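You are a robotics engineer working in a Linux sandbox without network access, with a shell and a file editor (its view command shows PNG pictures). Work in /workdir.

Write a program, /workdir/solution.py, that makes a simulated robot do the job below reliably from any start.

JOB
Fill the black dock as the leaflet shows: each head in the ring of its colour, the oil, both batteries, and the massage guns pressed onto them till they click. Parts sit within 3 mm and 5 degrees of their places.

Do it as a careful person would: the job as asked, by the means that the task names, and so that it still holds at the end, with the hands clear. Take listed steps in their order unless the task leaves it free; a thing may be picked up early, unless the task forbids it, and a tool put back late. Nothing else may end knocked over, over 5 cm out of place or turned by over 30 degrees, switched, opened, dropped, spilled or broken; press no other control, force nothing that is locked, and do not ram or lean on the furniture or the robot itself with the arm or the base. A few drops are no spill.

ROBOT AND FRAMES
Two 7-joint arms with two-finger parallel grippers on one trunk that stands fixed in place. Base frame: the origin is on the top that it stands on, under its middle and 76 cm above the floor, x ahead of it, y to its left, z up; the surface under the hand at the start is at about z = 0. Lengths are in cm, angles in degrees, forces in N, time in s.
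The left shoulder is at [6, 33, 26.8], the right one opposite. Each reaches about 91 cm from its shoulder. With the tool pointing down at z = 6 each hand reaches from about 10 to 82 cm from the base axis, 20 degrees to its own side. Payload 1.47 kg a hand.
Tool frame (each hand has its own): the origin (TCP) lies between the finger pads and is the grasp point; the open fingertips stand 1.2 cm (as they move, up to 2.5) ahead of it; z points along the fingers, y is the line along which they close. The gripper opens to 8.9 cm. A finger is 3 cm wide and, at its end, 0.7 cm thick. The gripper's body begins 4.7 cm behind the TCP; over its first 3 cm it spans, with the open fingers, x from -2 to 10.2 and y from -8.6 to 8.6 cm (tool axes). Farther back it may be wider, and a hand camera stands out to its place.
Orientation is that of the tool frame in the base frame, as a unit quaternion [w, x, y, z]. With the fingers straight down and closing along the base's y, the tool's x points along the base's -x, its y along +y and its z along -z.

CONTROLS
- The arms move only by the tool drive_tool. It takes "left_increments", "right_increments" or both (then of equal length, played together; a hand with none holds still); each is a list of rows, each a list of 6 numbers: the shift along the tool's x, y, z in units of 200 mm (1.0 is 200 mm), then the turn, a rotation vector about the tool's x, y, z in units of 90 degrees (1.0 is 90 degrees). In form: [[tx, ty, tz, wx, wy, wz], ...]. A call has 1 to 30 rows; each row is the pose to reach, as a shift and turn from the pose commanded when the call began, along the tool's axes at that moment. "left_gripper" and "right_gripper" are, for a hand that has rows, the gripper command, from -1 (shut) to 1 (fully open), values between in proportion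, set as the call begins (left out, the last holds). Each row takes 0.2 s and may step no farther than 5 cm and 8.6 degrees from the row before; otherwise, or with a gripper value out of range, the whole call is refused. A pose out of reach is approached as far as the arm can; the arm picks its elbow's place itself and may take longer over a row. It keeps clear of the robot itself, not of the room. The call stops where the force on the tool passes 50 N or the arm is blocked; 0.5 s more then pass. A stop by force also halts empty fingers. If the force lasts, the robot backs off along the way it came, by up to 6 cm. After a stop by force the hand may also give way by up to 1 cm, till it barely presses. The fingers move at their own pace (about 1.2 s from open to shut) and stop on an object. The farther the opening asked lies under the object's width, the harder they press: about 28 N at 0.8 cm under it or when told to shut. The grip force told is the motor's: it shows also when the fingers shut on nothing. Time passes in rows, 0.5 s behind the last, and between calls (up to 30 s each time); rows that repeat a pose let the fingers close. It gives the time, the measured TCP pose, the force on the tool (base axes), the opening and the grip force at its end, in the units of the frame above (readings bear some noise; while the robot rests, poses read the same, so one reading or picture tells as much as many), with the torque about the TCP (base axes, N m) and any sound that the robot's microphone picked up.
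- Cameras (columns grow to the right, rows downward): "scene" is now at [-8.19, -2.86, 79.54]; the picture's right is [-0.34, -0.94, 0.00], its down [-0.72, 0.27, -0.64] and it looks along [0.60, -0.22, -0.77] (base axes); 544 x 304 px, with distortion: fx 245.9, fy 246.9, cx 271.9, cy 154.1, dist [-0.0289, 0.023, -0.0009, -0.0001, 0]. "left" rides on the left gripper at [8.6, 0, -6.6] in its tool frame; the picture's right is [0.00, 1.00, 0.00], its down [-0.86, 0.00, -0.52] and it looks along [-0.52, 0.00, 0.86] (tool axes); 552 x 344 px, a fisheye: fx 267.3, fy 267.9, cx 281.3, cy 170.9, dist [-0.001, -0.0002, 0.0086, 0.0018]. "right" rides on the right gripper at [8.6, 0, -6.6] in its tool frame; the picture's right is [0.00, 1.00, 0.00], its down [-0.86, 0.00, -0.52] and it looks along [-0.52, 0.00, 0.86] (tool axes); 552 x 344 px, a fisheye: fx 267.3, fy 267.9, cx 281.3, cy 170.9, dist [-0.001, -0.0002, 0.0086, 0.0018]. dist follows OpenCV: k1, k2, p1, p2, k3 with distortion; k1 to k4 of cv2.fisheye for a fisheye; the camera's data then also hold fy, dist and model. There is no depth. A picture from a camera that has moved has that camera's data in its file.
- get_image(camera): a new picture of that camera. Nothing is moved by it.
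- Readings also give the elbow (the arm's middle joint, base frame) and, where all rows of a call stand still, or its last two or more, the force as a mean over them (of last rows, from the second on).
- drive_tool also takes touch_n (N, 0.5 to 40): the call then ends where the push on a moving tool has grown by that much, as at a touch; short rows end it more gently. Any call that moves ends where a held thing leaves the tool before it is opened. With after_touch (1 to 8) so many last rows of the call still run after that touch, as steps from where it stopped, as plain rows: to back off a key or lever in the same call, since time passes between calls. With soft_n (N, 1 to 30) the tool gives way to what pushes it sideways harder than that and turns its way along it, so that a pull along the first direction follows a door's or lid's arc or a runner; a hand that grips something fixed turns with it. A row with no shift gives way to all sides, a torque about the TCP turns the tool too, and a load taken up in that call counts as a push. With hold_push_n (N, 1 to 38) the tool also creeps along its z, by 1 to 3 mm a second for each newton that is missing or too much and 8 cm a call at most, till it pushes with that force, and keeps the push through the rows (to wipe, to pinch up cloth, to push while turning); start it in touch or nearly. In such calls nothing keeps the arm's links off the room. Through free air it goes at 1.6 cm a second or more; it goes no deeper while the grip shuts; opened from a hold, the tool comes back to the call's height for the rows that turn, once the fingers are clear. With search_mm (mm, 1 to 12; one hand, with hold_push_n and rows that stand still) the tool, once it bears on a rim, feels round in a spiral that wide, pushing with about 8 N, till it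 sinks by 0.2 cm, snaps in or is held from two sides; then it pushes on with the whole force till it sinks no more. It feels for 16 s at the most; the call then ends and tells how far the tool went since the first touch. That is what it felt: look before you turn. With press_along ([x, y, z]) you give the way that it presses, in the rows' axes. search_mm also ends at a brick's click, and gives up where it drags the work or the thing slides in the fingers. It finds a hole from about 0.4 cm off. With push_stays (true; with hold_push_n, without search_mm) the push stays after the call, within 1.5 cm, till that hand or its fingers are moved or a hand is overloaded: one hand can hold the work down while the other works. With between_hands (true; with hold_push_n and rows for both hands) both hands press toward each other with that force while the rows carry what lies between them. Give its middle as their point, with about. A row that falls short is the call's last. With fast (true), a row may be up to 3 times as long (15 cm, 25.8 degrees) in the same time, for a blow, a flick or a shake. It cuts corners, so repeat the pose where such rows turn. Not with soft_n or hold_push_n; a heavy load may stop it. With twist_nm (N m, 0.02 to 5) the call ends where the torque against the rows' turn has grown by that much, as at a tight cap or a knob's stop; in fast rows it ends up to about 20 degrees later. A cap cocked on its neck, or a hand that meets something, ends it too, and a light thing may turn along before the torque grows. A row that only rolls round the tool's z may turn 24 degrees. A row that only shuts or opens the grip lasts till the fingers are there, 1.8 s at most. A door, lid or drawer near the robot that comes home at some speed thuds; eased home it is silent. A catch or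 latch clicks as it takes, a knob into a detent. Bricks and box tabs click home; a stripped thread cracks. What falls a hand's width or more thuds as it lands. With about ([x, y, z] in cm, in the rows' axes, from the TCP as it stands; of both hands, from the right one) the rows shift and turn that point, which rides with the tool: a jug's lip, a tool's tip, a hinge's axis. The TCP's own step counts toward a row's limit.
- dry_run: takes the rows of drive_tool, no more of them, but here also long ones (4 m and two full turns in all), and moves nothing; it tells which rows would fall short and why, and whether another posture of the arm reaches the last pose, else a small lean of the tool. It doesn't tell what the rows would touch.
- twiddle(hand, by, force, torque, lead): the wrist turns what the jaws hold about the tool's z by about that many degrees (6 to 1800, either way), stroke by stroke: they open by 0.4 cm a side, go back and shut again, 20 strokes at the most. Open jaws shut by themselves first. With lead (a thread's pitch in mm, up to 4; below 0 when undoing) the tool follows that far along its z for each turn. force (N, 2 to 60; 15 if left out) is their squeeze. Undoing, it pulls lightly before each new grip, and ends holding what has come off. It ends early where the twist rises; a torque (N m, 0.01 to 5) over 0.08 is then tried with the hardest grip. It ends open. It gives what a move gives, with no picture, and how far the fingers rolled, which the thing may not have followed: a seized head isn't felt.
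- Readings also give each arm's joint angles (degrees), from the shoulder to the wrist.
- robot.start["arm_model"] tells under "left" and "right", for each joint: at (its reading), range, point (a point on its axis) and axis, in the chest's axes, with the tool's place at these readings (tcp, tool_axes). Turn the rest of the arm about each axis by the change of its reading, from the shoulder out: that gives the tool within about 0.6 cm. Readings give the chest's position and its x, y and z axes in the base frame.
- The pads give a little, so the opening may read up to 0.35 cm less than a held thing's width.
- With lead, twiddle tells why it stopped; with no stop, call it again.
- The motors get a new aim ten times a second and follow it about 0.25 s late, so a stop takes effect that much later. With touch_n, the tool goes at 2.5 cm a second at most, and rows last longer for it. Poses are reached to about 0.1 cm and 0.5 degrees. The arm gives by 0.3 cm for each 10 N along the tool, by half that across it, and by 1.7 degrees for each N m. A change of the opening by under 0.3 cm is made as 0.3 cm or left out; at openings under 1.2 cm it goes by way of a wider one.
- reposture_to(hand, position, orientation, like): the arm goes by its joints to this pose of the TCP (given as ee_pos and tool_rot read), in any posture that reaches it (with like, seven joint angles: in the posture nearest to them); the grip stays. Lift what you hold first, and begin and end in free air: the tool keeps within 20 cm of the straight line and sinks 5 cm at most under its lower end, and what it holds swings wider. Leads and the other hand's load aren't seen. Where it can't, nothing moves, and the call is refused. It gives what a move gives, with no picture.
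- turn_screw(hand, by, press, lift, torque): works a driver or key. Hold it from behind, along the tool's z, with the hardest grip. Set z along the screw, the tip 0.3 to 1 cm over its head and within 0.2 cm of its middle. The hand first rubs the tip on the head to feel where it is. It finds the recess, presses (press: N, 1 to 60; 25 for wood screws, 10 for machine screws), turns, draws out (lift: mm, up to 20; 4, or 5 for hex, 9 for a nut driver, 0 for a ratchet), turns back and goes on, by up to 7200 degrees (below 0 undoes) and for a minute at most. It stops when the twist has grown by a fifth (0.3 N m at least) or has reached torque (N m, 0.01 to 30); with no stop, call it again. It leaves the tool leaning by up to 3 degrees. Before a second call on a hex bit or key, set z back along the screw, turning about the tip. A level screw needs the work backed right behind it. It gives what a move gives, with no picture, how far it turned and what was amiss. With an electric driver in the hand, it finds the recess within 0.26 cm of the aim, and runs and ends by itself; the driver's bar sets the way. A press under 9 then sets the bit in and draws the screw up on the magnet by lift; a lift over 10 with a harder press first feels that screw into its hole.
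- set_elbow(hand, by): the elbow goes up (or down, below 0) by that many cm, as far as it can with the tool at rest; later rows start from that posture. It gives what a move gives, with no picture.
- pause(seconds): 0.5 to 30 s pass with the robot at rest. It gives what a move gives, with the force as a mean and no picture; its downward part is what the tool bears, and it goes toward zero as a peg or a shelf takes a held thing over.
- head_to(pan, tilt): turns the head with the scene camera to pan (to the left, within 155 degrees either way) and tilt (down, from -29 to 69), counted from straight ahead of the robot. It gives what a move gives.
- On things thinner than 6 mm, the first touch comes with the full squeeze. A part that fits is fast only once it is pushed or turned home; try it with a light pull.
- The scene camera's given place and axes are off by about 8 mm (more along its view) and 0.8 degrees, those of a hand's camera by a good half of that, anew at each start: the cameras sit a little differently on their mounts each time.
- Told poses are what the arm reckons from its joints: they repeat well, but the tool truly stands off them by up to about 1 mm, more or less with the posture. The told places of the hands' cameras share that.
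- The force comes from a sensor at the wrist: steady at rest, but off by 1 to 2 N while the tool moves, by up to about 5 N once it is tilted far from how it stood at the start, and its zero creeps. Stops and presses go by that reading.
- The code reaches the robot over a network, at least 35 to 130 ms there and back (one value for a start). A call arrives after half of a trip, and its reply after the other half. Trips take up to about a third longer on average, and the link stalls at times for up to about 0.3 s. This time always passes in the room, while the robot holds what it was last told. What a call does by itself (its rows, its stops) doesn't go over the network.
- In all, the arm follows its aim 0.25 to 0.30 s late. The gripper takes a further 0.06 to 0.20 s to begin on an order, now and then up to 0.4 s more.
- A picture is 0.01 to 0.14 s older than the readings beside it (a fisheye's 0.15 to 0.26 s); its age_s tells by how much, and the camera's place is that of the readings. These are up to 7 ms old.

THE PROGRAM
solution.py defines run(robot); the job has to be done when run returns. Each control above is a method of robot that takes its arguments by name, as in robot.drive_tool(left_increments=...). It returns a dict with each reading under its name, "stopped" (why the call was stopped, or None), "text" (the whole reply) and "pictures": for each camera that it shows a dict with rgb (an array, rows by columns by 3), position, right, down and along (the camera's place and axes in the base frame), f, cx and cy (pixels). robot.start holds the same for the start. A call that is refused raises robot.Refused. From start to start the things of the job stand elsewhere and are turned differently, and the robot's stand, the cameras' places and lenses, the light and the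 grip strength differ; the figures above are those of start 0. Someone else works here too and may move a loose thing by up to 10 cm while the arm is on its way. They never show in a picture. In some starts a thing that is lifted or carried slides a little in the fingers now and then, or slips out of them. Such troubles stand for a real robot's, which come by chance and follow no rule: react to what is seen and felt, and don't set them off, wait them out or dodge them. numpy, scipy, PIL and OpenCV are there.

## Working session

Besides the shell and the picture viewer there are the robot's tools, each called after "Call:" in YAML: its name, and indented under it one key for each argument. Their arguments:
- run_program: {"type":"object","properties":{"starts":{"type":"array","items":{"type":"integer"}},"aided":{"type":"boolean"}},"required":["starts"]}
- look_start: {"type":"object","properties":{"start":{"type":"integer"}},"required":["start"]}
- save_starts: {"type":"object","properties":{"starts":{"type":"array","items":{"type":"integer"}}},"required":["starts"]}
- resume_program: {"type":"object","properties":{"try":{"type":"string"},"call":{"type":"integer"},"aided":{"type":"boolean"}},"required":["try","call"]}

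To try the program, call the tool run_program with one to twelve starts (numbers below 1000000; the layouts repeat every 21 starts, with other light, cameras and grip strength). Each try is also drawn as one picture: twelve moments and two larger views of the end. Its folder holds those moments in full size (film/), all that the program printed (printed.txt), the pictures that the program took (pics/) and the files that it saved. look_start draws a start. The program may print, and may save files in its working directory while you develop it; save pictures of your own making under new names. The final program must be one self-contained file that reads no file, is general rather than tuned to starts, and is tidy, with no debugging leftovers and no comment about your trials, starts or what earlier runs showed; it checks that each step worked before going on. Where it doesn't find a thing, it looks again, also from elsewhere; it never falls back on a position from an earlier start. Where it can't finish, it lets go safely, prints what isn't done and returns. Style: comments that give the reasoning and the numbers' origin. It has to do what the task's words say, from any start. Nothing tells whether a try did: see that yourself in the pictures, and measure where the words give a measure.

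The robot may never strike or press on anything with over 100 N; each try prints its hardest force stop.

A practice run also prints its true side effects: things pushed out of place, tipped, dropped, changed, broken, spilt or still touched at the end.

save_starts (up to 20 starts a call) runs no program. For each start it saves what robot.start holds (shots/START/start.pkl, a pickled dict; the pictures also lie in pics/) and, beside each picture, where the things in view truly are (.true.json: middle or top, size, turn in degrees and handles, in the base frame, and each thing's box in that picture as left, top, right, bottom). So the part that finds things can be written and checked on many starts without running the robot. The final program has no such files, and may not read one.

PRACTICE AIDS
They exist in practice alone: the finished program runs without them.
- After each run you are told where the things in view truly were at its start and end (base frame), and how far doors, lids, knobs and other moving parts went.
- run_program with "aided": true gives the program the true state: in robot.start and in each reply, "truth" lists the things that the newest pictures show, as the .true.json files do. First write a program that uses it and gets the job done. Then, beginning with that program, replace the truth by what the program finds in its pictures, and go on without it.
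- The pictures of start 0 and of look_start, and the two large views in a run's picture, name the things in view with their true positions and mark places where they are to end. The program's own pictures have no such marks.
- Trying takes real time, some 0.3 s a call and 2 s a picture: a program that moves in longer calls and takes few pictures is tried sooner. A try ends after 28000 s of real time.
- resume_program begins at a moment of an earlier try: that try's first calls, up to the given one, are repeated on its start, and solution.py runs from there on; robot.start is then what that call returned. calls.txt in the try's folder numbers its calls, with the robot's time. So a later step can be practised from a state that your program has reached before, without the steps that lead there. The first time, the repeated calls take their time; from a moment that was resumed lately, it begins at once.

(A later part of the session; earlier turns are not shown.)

View /workdir/v/a.png

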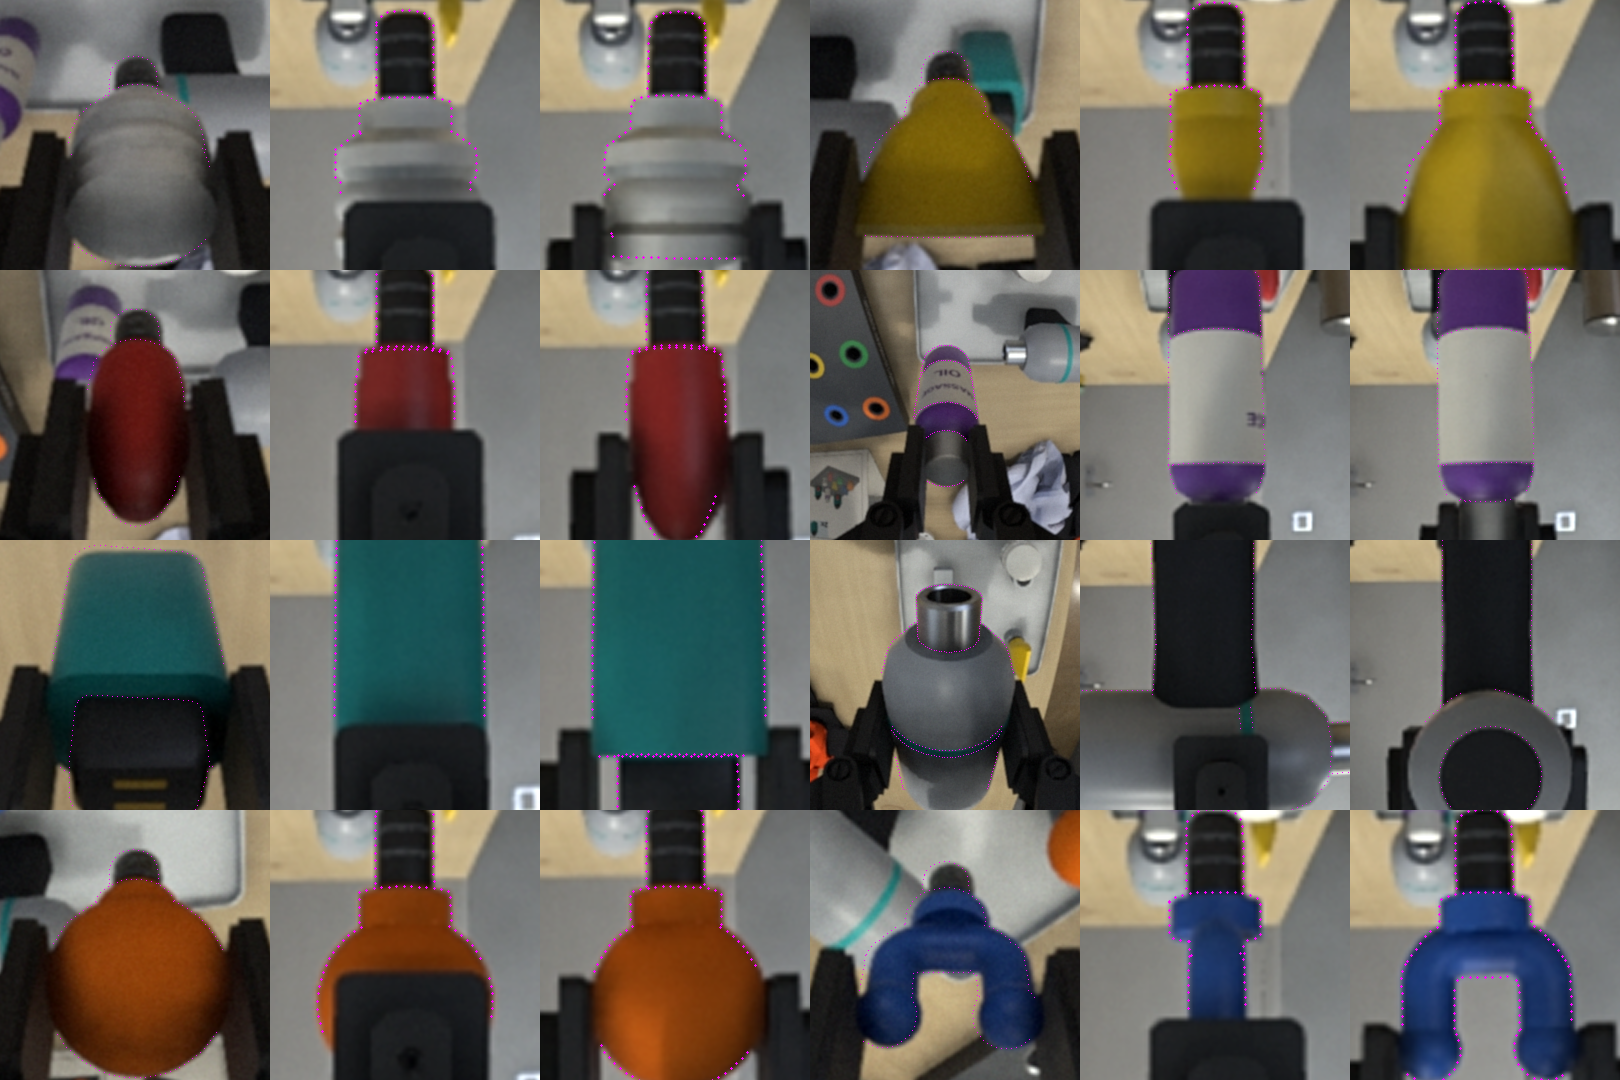

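```bash
cd /workdir; ls; wc -l src/* tools/*; cat src/a_geometry.py src/b_shapes.py
```

```text
pics
runs
shots
solution.py
src
start0
tools
v
  135 src/a_geometry.py
  178 src/b_shapes.py
  255 src/c_arm.py
  319 src/d_vision.py
   92 tools/base.py
   35 tools/collect.py
   37 tools/dev.py
   53 tools/e1.py
   50 tools/e2.py
   15 tools/e3.py
   12 tools/lay.py
   82 tools/meas.py
   16 tools/mont.py
   16 tools/pk.py
   20 tools/rect.py
   85 tools/shapefit.py
   39 tools/shapes0.py
   55 tools/vis0.py
 1494 total
import functools
import itertools

import cv2
import numpy as np
from scipy.spatial import ConvexHull, cKDTree
from scipy.spatial.transform import Rotation

# ---------------------------------------------------------------------------------------------
# Geometry. Lengths are in cm, angles in degrees, poses are 4 x 4 matrices.
# ---------------------------------------------------------------------------------------------

X, Y, Z = np.eye(3)


def unit(v):
    return v / (np.linalg.norm(v, axis=-1, keepdims=True) + 1e-12)


def pose(position=(0, 0, 0), axes=np.eye(3)):
    result = np.eye(4)
    result[:3, :3], result[:3, 3] = axes, position
    return result


def turn(axis, degrees):
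    return pose(axes=Rotation.from_rotvec(axis * np.radians(degrees)).as_matrix())


def inverse(p):
    return pose(-p[:3, 3] @ p[:3, :3], p[:3, :3].T)


def apply(p, points):
    return points @ p[:3, :3].T + p[:3, 3]


def apply_all(poses, point):
    return poses[:, :3, :3] @ point + poses[:, :3, 3]


def spin(p):
    """A pose's turn as a rotation vector, in radians."""
    return Rotation.from_matrix(p[:3, :3]).as_rotvec()


def angle_between(a, b):
    return np.degrees(np.arccos(np.clip(unit(a) @ unit(b), -1, 1)))


def heading(v):
    return np.degrees(np.arctan2(v[1], v[0]))


def wrap(degrees, period=360):
    return (degrees + period / 2) % period - period / 2


def gap(a, b):
    """The distance and the angle between two poses."""
    cosine = (np.trace(a[:3, :3].T @ b[:3, :3]) - 1) / 2
    return np.linalg.norm(a[:3, 3] - b[:3, 3]), np.degrees(np.arccos(np.clip(cosine, -1, 1)))


class Solid:
    """A convex piece of one colour, kept as its corners and as the planes of its faces."""

    def __init__(self, colour, corners):
        hull = ConvexHull(corners)
        self.colour = colour
        self.corners = hull.points[hull.vertices]
        self.triangles = hull.points[hull.simplices]
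        self.normals = hull.equations[:, :3]
        self.planes = np.unique(hull.equations.round(4), axis=0)
        self.centre = (self.corners.min(0) + self.corners.max(0)) / 2
        self.radius = np.linalg.norm(self.corners - self.centre, axis=1).max()

    def distance(self, points):
        """How far points lie outside (below 0: inside); off a corner it errs on the near side."""
        return (points @ self.planes[:, :3].T + self.planes[:, 3]).max(1)

    def entry(self, eye, rays):
        """How far from the eye each ray enters the piece (inf: it passes by)."""
        depth = np.full(len(rays), np.inf)
        to_centre = self.centre - eye
        near = np.flatnonzero(to_centre @ to_centre - (rays @ to_centre) ** 2 < self.radius ** 2)
        if len(near):
            slope = rays[near] @ self.planes[:, :3].T + 1e-12
            reach = -(self.planes[:, :3] @ eye + self.planes[:, 3]) / slope
            first = np.where(slope < 0, reach, 0).max(1)
            last = np.where(slope > 0, reach, np.inf).min(1)
            depth[near] = np.where(first < last, first, np.inf)
        return depth

    def sample(self, spacing):
        """Points about that far apart on the surface, and their normals."""
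        points, normals = [], []
        for (a, b, c), normal in zip(self.triangles, self.normals):
            count = int(max(np.linalg.norm(b - a), np.linalg.norm(c - a)) / spacing * 2) + 2
            u, v = (np.mgrid[:count, :count].reshape(2, -1, 1) + 0.3) / count
            points.append((a + u * (b - a) + v * (c - a))[(u + v)[:, 0] < 1])
            normals.append(np.tile(normal, (len(points[-1]), 1)))
        points, normals = np.vstack(points), np.vstack(normals)
        cells = np.c_[np.floor(points / spacing), np.round(0.8 * normals)]
        keep = np.unique(cells, axis=0, return_index=True)[1]
        return points[keep], normals[keep]


def section(z, width, depth, corner=None):
    """A level outline about the z axis: an ellipse, or a rectangle with rounded corners."""
    a = np.radians(np.arange(28) * 360 / 28 + 180 / 28)
    c, s = np.cos(a), np.sin(a)
    if corner is None:
        return np.c_[width / 2 * c, depth / 2 * s, np.full(28, z)] * [1.004, 1.004, 1]
    return np.c_[np.sign(c) * (width / 2 - corner) + corner * c,
                 np.sign(s) * (depth / 2 - corner) + corner * s, np.full(28, z)]


def loft(colour, sections, at=np.eye(4)):
    return Solid(colour, apply(at, np.vstack([section(*s) for s in sections])))


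def lathe(colour, profile, at=np.eye(4)):
    """A turned piece from (height, radius) pairs."""
    return loft(colour, [(z, 2 * r, 2 * r) for z, r in profile], at)


def egg(z, radius, half_height, start=-80):
    """The profile of an ellipsoid, from the latitude start to its top."""
    a = np.radians(np.linspace(start, 84, 10))
    return list(zip(z + half_height * np.sin(a), radius * np.cos(a)))


def block(colour, xs, ys, zs):
    return Solid(colour, np.array(list(itertools.product(xs, ys, zs)), float))


# ---------------------------------------------------------------------------------------------
# The things of the job, as measured from pictures and by touch. Each has its origin under its
# middle (a gun: under its handle) and its z upward when it stands as it does in the dock.
# ---------------------------------------------------------------------------------------------

class Shape:
    """Convex pieces, and points spread evenly over their outer surface.

    key: the colour by which it is sought. period: the turn about z after which it looks the
    same (0: it is round). rests: the ways it can lie besides standing, as turns from upright.
    """

    def __init__(self, solids, key=None, period=360, rests=(), spacing=0.4):
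        self.solids, self.key, self.period = solids, key, period
        self.rests = [np.eye(4)] + [turn(*rest) for rest in rests]
        self.corners = np.vstack([solid.corners for solid in solids])
        self.centre = (self.corners.min(0) + self.corners.max(0)) / 2
        self.radius = np.linalg.norm(self.corners - self.centre, axis=1).max()
        self.height = self.corners[:, 2].max()
        self.spacing = spacing

    def skin(self):
        """Points on the outer surface, their normals and their colours."""
        points, normals, colours = [], [], []
        for solid in self.solids:
            p, n = solid.sample(self.spacing)
            bare = np.ones(len(p), bool)
            for other in self.solids:
                if other is not solid:
                    bare &= other.distance(p + 0.01 * n) > 0
            points.append(p[bare])
            normals.append(n[bare])
            colours += [solid.colour] * bare.sum()
        return np.vstack(points), np.vstack(normals), np.array(colours)

    def marks(self):
        """Some 200 points of the skin, in which small patches of colour count for more."""
        colours = self.skin[2]
        groups = [np.flatnonzero(colours == colour) for colour in sorted(set(colours) - {''})]
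        share = 200 / sum(len(group) ** 0.5 for group in groups)
        draw = np.random.default_rng(0)
        keep = np.hstack([draw.permutation(group)[:int(share * len(group) ** 0.5)] for group in groups])
        return [values[keep] for values in self.skin]


def head(colour, crown, period=0, rests=((Y, 90), (Y, 180))):
    """All heads share a black stem and a collar of their own colour."""
    stem = lathe('black', [(0, 0.55), (0.2, 0.7), (2.2, 0.7)])
    collar = lathe(colour, [(2.2, 1.1), (3.0, 1.1)])
    return Shape([stem, collar] + crown, colour, period, rests)


def rod(colour, start, end, radius):
    sphere = lathe(colour, egg(0, radius, radius)).corners
    return Solid(colour, np.r_[sphere + start, sphere + end])


def fork_crown():
    crown = [rod('blue', (-0.85, 0, 3.4), (0.85, 0, 3.4), 0.62)]
    for side in (-1, 1):
        crown += [rod('blue', (side * 0.85, 0, 3.4), (side * 1.48, 0, 4.1), 0.63),
                  rod('blue', (side * 1.48, 0, 4.1), (side * 1.48, 0, 5.7), 0.65),
                  lathe('blue', egg(5.75, 0.75, 0.75), pose((side * 1.48, 0, 0)))]
    return crown


BARREL_HEIGHT = 8.6
BARREL = pose((0, 0, BARREL_HEIGHT)) @ turn(X, 90)      # its z runs toward the nose, the gun's -y
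BATTERY_SHOULDER = 5.5

SHAPES = {
    'cushion': head('white', [lathe('white', [(3.0, 1.3), (3.25, 1.7), (3.95, 1.7), (4.25, 1.4)]),
                              lathe('white', [(4.15, 1.4), (4.45, 1.7), (5.15, 1.7), (5.45, 1.4)]),
                              lathe('white', [(5.35, 1.4), (5.65, 1.65), (6.15, 1.62)])]),
    'wedge': head('yellow', [loft('yellow', [(2.9, 2.1, 2.1), (4.0, 3.3, 2.1), (5.3, 4.05, 1.35),
                                             (6.4, 4.2, 0.4, 0.15)])], 180, [(X, 88)]),
    'fork': head('blue', fork_crown(), 180, [(X, 95)]),
    'bullet': head('red', [lathe('red', egg(3.85, 1.2, 2.95, -20))], rests=[(Y, 82)]),
    'flat': head('green', [lathe('green', [(3.0, 1.1), (3.5, 1.87), (5.1, 1.87), (5.2, 1.78)])]),
    'ball': head('orange', [lathe('orange', egg(4.8, 2.1, 2.1, -62) + egg(4.8, 2.1, 2.1, -54))],
                 rests=[(Y, 72)]),
    'oil': Shape([lathe('purple', [(0, 1.6), (0.1, 1.7), (2.5, 1.7)]),
                  lathe('white', [(2.5, 1.7), (7.15, 1.7)]),
                  lathe('purple', [(7.15, 1.7), (7.5, 1.68), (8.2, 1.35), (8.45, 0.8)]),
                  lathe('white', [(8.45, 1.05), (10.0, 1.05)])], 'purple', 0, [(Y, 90)]),
    'battery': Shape([loft('teal', [(0, 3.4, 4.0, 0.85), (BATTERY_SHOULDER, 3.4, 4.0, 0.85)]),
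                      loft('black', [(BATTERY_SHOULDER, 2.2, 2.8, 0.4), (7.1, 2.2, 2.8, 0.4),
                                     (7.3, 1.9, 2.5, 0.4)])], 'teal', 180, [(X, 90), (Y, 90)]),
    'gun': Shape([loft('black', [(0, 3.5, 4.05, 0.95), (4.3, 3.15, 3.8, 0.95)]),
                  loft('black', [(4.3, 3.15, 3.8, 0.95), (7.6, 3.5, 4.05, 0.95)]),
                  lathe('grey', [(-5.2, 2.4), (-5.1, 2.5), (1.25, 2.5)], BARREL),
                  lathe('teal', [(1.25, 2.5), (1.7, 2.5)], BARREL),
                  lathe('grey', [(1.7, 2.5), (3.2, 2.5), (4.05, 2.17), (4.75, 1.47)], BARREL),
                  lathe('steel', [(4.75, 1.0), (6.2, 1.0)], BARREL),
                  lathe('black', [(-5.23, 1.5), (-5.2, 1.5)], BARREL)],
                 'teal', 360, [(Y, 90), (Y, -90), (X, -90)], 0.5),
}

# The dock's places in the leaflet's order. All holes end 0.8 cm over the table. In these poses
# the fork and the wedge lie along their row and the guns' noses point at the heads.
DOCK_TOP = 2.8
HOLE_FLOOR = 0.8
RINGS = {'cushion': (7.5, -1.4), 'wedge': (0, -1.4), 'fork': (-7.5, -1.4),
         'bullet': (7.5, -7.2), 'flat': (0, -7.2), 'ball': (-7.5, -7.2)}
WELL = (0, 6.0)
POCKETS = [(7.5, 6.0), (-7.5, 6.0)]
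PLACES = ([(kind, pose((*xy, HOLE_FLOOR))) for kind, xy in [*RINGS.items(), ('oil', WELL)]]
          + [('battery', pose((*xy, HOLE_FLOOR))) for xy in POCKETS]
          + [('gun', pose((*xy, HOLE_FLOOR + BATTERY_SHOULDER))) for xy in POCKETS])


def dock_solids():
    """The slab, with rings and holes laid on it as thin discs. A blank colour may look any way."""
    solids = [block('slate', (-11.8, 11.8), (-10, 10), (0, DOCK_TOP))]
    rings = [(SHAPES[kind].key, xy, 1.68, 1.0) for kind, xy in RINGS.items()]
    for colour, xy, outer, inner in rings + [('', WELL, 2.1, 1.85)]:
        at = pose((*xy, DOCK_TOP))
        solids += [lathe(colour, [(0, outer), (0.02, outer)], at),
                   lathe('black', [(0, inner), (0.04, inner)], at)]
    return solids + [loft('', [(0, 4.1, 4.7, 1), (0.02, 4.1, 4.7, 1)], pose((*xy, DOCK_TOP)))
                     for xy in POCKETS]


def tray_solids():
    solids = [loft('tray', [(0, 27.5, 18, 1.2), (0.4, 27.5, 18, 1.2)])]
    for side in (-1, 1):
        solids += [block('tray', (-12.8, 12.8), (side * 8.6, side * 9), (0, 1)),
                   block('tray', (side * 13.35, side * 13.75), (-8.1, 8.1), (0, 1))]
    return solids


SHAPES['dock'] = Shape(dock_solids(), 'slate', spacing=0.6)
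SHAPES['tray'] = Shape(tray_solids(), 'tray', 180, spacing=0.8)
SHAPES['leaflet'] = Shape([Solid('paper', np.array([(x, y, z) for x in (-21, 21) for y, z in
                                                    ((-9.65, 0), (0, 26.5), (9.65, 0))]))],
                          'paper', 180, spacing=1.5)


class Thing:
    def __init__(self, kind, where, shape=None):
        self.kind, self.pose, self.shape = kind, where, shape or SHAPES[kind]
        self.riders = []            # the things that go along when this one is moved

    def move_to(self, where):
        for rider in self.riders:
            rider.pose = where @ inverse(self.pose) @ rider.pose
        self.pose = where

    @property
    def centre(self):
        return apply(self.pose, self.shape.centre)

    @property
    def tilt(self):
        return angle_between(self.pose[:3, 2], Z)

    @property
    def points(self):
        return apply(self.pose, self.shape.skin[0])

    def distance(self, points):
        local = apply(inverse(self.pose), points)
        return np.min([solid.distance(local) for solid in self.shape.solids], axis=0)


def floor_under(points, scene):
    """The height of what a part would stand on at these points."""
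    floors = np.zeros(len(points))
    for thing in scene:
        if thing.kind in ('tray', 'dock'):
            base = thing.shape.solids[0]
            inside = base.distance(apply(inverse(thing.pose), points) * (1, 1, 0) + base.centre) < 0
            floors[inside] = base.corners[:, 2].max()
    return floors
```

```bash
cd /workdir; cat src/c_arm.py
```

```text
# ---------------------------------------------------------------------------------------------
# The arms: kinematics, the room that they take up, and moves.
# ---------------------------------------------------------------------------------------------

# The joints of an arm stretched upward, from its shoulder (robot.start["arm_model"]). They turn
# about z and y by turns; the left arm counts its z joints the other way round.
SHOULDERS = {'left': np.array([6, 33, 26.79]), 'right': np.array([6, -33, 26.79])}
JOINT_SIGNS = {'left': np.array([-1, 1, -1, 1, -1, 1, -1]), 'right': np.ones(7)}
JOINT_POINTS = np.array([(0, 0, 0), (0, 0, 0), (0, 0, 29.3), (5.25, 0, 29.3), (-2.5, 0, 63.55),
                         (-2.5, 0, 63.55), (-10.1, 0, 73.25)])
JOINT_AXES = np.array([Z, Y, Z, Y, Z, Y, Z])
STRETCHED_TOOL = pose((-10.1, 0, 88.24)) @ turn(Z, 180)
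# The joints' ranges less 8 degrees: at a limit the robot swings its elbow to make up for it.
# The elbow (joint 4) is straight at 23 degrees, and is kept well bent.
JOINT_LOW = np.array([-167, -108, -167, 45, -167, -87, -167])
JOINT_HIGH = np.array([167, 110, 167, 165, 167, 140, 167])
# The links' housings as chains of spheres: joint that carries them, radius, line of centres.
HOUSINGS = [(1, 5.0, [(0, 9, 4), (0, 8, 12), (0, 0, 14), (0, 0, 20)]),
            (2, 4.8, [(0, 0, 20), (4, 0, 29), (5.25, -6, 29.3)]),
            (3, 4.6, [(5.25, -10, 29.3), (-1.5, -9, 41), (-2.5, 0, 42), (-2.5, 0, 48)]),
            (4, 4.2, [(-2.5, 0, 48), (-2.5, -4, 63)]),
            (5, 4.3, [(-2.5, 0, 63.5), (-10.1, 0, 64), (-10.1, 0, 72)])]
SPHERES = [(joint, radius, point) for joint, radius, line in HOUSINGS
           for a, b in zip(line, line[1:]) for point in np.linspace(a, b, 4)]
SPHERE_JOINTS, SPHERE_RADII, SPHERE_CENTRES = map(np.array, zip(*SPHERES))

FULL_OPENING = 8.9
DOWN = turn(Y, 180)


def link_poses(side, joints):
    angles = np.radians(joints) * JOINT_SIGNS[side]
    steps = np.tile(np.eye(4), (7, 1, 1))
    steps[:, :3, :3] = Rotation.from_rotvec(JOINT_AXES * angles[:, None]).as_matrix()
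    steps[:, :3, 3] = JOINT_POINTS - np.einsum('nij,nj->ni', steps[:, :3, :3], JOINT_POINTS)
    steps[0, :3, 3] += SHOULDERS[side]
    return np.array(list(itertools.accumulate(steps, np.matmul)))


def follow(side, joints, path):
    """The joint angles along a path, or None if the arm cannot go it.

    The robot takes the least joint motion that does each step, so the same is done here.
    """
    postures = []
    for goal in path:
        for _ in range(6):
            links = link_poses(side, joints)
            tool = links[-1] @ STRETCHED_TOOL
            error = np.r_[(goal[:3, 3] - tool[:3, 3]) / 100, spin(goal @ inverse(tool))]
            if np.abs(error).max() < 2e-3:
                break
            axes = np.einsum('nij,nj->ni', links[:, :3, :3], JOINT_AXES)
            points = np.einsum('nij,nj->ni', links[:, :3, :3], JOINT_POINTS) + links[:, :3, 3]
            jacobian = np.c_[np.cross(axes, tool[:3, 3] - points) / 100, axes].T * JOINT_SIGNS[side]
            step = jacobian.T @ np.linalg.solve(jacobian @ jacobian.T + 1e-5 * np.eye(6), error)
            joints = joints + np.degrees(step)
        else:
            return None
        if (joints < JOINT_LOW).any() or (joints > JOINT_HIGH).any():
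            return None
        postures.append(joints)
    return postures


def fingertip(opening):
    """How far the fingertips stand ahead of the TCP: they swing on links 5.5 cm long."""
    return np.sqrt(5.5 ** 2 - (opening / 2 - 0.9) ** 2) - 3.0


@functools.lru_cache(None)
def gripper(tenths):
    """The gripper in the tool frame, opened by so many tenths of a cm."""
    inner, tip = tenths / 20, fingertip(tenths / 10)
    solids = [block('robot', (-2.5, 2.5), (-5.2, 5.2), (-9, -4.7)),
              block('robot', (-3.8, 3.8), (-5.2, 5.2), (-15, -7)),
              block('robot', (-6, -3), (-1.8, 1.8), (-12, -8)),
              block('robot', (3.8, 8), (-1.5, 1.5), (-13, -9.5)),
              block('robot', (7.5, 11.5), (-1.6, 1.6), (-10.5, -6.4))]
    fingers = []
    for side in (-1, 1):
        for half_width, outline in (
                (1.6, [(0, 0), (0.75, 0), (1.4, -1.3), (1.4, -4), (0, -4)]),
                (1.3, [(0, -3.9), (1.6, -3.3), (4.9, -7), (4.9, -8.5), (-1, -7)])):
            fingers.append(Solid('robot', np.array([(x, side * (inner + y), tip + z)
                                                    for x in (-half_width, half_width)
                                                    for y, z in outline])))
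    return Shape(fingers), Shape(solids, spacing=1.0)


def gripper_points(opening):
    return np.vstack([shape.skin[0] for shape in gripper(round(opening * 10))])


def hand_pose(position, yaw, lean=(0, 0, 0)):
    """A tool that points down, turned by yaw (180: its camera away from the robot), then leant."""
    leaning = Rotation.from_rotvec(lean, degrees=True).as_matrix()
    return pose(position, leaning) @ turn(Z, yaw) @ DOWN


def yaw_and_lean(tool):
    lean = unit(np.cross(-Z, tool[:3, 2])) * angle_between(-Z, tool[:3, 2])
    return heading(Rotation.from_rotvec(-lean, degrees=True).apply(-tool[:3, 0])), lean


def shifted(p, by):
    return pose(by) @ p


def glide(start, goal, long_way=False, step=2.8):
    """Poses from start to goal, easing in and out.

    The fastest step is 1.5 times the mean one, so that rows keep under 5 cm and 8.6 degrees.
    """
    (yaw0, lean0), (yaw1, lean1) = yaw_and_lean(start), yaw_and_lean(goal)
    swing = wrap(yaw1 - yaw0)
    swing -= 360 * np.sign(swing) * long_way
    shift = goal[:3, 3] - start[:3, 3]
    count = int(max(np.linalg.norm(shift) / step,
                    (abs(swing) + np.linalg.norm(lean1 - lean0)) / 5.4)) + 2
    t = np.arange(1, count + 1) / count
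    return [hand_pose(start[:3, 3] + s * shift, yaw0 + s * swing, lean0 + s * (lean1 - lean0))
            for s in t * t * (3 - 2 * t)]


class Room:
    """Tells how far the robot keeps from a set of things and from the table."""

    FAR = 3.0

    def __init__(self, things):
        self.tree = cKDTree(np.vstack([[(0, 0, -50)]] + [thing.points for thing in things]))

    def clearance(self, points):
        return min(self.tree.query(points, distance_upper_bound=self.FAR)[0].min(),
                   points[:, 2].min(), self.FAR)

    def arm_clearance(self, side, joints):
        links = link_poses(side, joints)[SPHERE_JOINTS]
        centres = np.einsum('nij,nj->ni', links[:, :3, :3], SPHERE_CENTRES) + links[:, :3, 3]
        distance = self.tree.query(centres, distance_upper_bound=10)[0]
        # Clothes up to 8 cm high lie about on the table, so the links stay higher than that.
        return (np.minimum(distance, centres[:, 2] - 7.5) - SPHERE_RADII).min()


class Setback(Exception):
    """A step did not work; the robot looks again and tries anew."""


class Arm:
    # Where an arm waits: over its own side, high enough to clear the leaflet (26.5 cm) even
    # where reposture_to sinks by 5 cm, and with the elbow up.
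    HOMES = {'left': ((45, 33, 36), (0, -15, 0, 112, 0, 84, 0)),
             'right': ((48, -48, 36), (-20, -5, 0, 102, 0, 83, -20))}

    def __init__(self, robot, side, readings):
        self.robot, self.side, self.readings = robot, side, readings
        self.home = hand_pose(self.HOMES[side][0], 180)
        self.mount = np.eye(4)      # the camera's true pose from its told one
        self.load = None            # the Thing in the fingers
        self.hold = None            # its pose in the tool frame

    def reading(self, name):
        return np.array(self.readings[f'{self.side}_{name}'], float)

    @property
    def tool(self):
        w, x, y, z = self.reading('tool_rot')
        return pose(self.reading('ee_pos'), Rotation.from_quat([x, y, z, w]).as_matrix())

    @property
    def joints(self):
        return self.reading('joint angles')

    @property
    def opening(self):
        return float(np.clip(self.reading('width'), 0, FULL_OPENING))

    def call(self, control, **arguments):
        reply = getattr(self.robot, control)(**arguments)
        self.readings.update(reply)
        return reply

    def drive(self, path, opening=None, **options):
        """Send the tool along poses. Returns the last reply, which tells of any stop."""
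        if opening is not None:
            options[f'{self.side}_gripper'] = float(np.clip(2 * opening / FULL_OPENING - 1, -1, 1))
        base = self.tool
        for first in range(0, len(path), 30):
            steps = [inverse(base) @ p for p in path[first:first + 30]]
            rows = [[*(step[:3, 3] / 20).tolist(), *(spin(step) / (np.pi / 2)).tolist()]
                    for step in steps]
            reply = self.call('drive_tool', **{f'{self.side}_increments': rows}, **options)
            if reply['stopped']:
                break
            base = base @ steps[-1]
        return reply

    def go(self, path, opening=None):
        """Go through free air. The last pose is repeated till the arm has caught up with it."""
        stopped = self.drive(path + [path[-1]] * 2, opening)['stopped']
        if stopped:
            raise Setback(stopped)
        if gap(self.tool, path[-1])[0] > 1:
            raise Setback(f'the {self.side} arm fell short of a pose')

    def move(self, goal, opening=None):
        self.go(glide(self.tool, goal), opening)

    def feel(self, goal, force, step=0.5):
        """Go straight toward goal till something is met. Returns how much of the way is left."""
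        start = self.tool
        count = int(gap(start, goal)[0] / step) + 1
        self.drive([pose(p, goal[:3, :3]) for p in
                    np.linspace(start[:3, 3], goal[:3, 3], count + 1)[1:]] + [goal], touch_n=force)
        return (goal[:3, 3] - self.tool[:3, 3]) @ unit(goal[:3, 3] - start[:3, 3])

    def set_fingers(self, opening):
        self.drive([self.tool] * 2, opening)

    def unfold(self):
        """Rise and go home by the joints, which also puts the elbow back up."""
        position, joints = self.HOMES[self.side]
        self.move(shifted(self.tool, Z * max(position[2] - self.tool[2, 3], 0)), FULL_OPENING)
        x, y, z, w = Rotation.from_matrix(self.home[:3, :3]).as_quat().tolist()
        self.call('reposture_to', hand=self.side, position=list(position), orientation=[w, x, y, z],
                  like=list(joints))

    def route(self, goal, room, opening, hold=None, start=None):
        """A way to goal: up, across as low as is clear, and down. Returns it and its last posture.

        hold: points of a carried thing in the tool frame. start: a pose and posture to begin at.
        """
        tool, joints = start or (self.tool, self.joints)
        points = gripper_points(opening)[::5]
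        if hold is not None:
            points = np.vstack([points, hold[::3]])
        lowest = max(tool[2, 3], goal[2, 3])
        for long_way in (False, True):
            for height in lowest + np.arange(0, max(38 - lowest, 1), 2.5):
                up, over = (shifted(p, Z * (height - p[2, 3])) for p in (tool, goal))
                across = glide(up, over, long_way)
                if any(room.clearance(apply(p, points)) < 1.5 for p in across):
                    continue
                path = ((glide(tool, up) if height > tool[2, 3] else []) + across
                        + (glide(over, goal) if height > goal[2, 3] else []))
                postures = follow(self.side, joints, path)
                if postures is None:
                    break
                if (all(room.arm_clearance(self.side, q) > 1 for q in postures)
                        and all(room.clearance(apply(p, points)) > 0.5 for p in path)):
                    return path, postures[-1]
        return None
```

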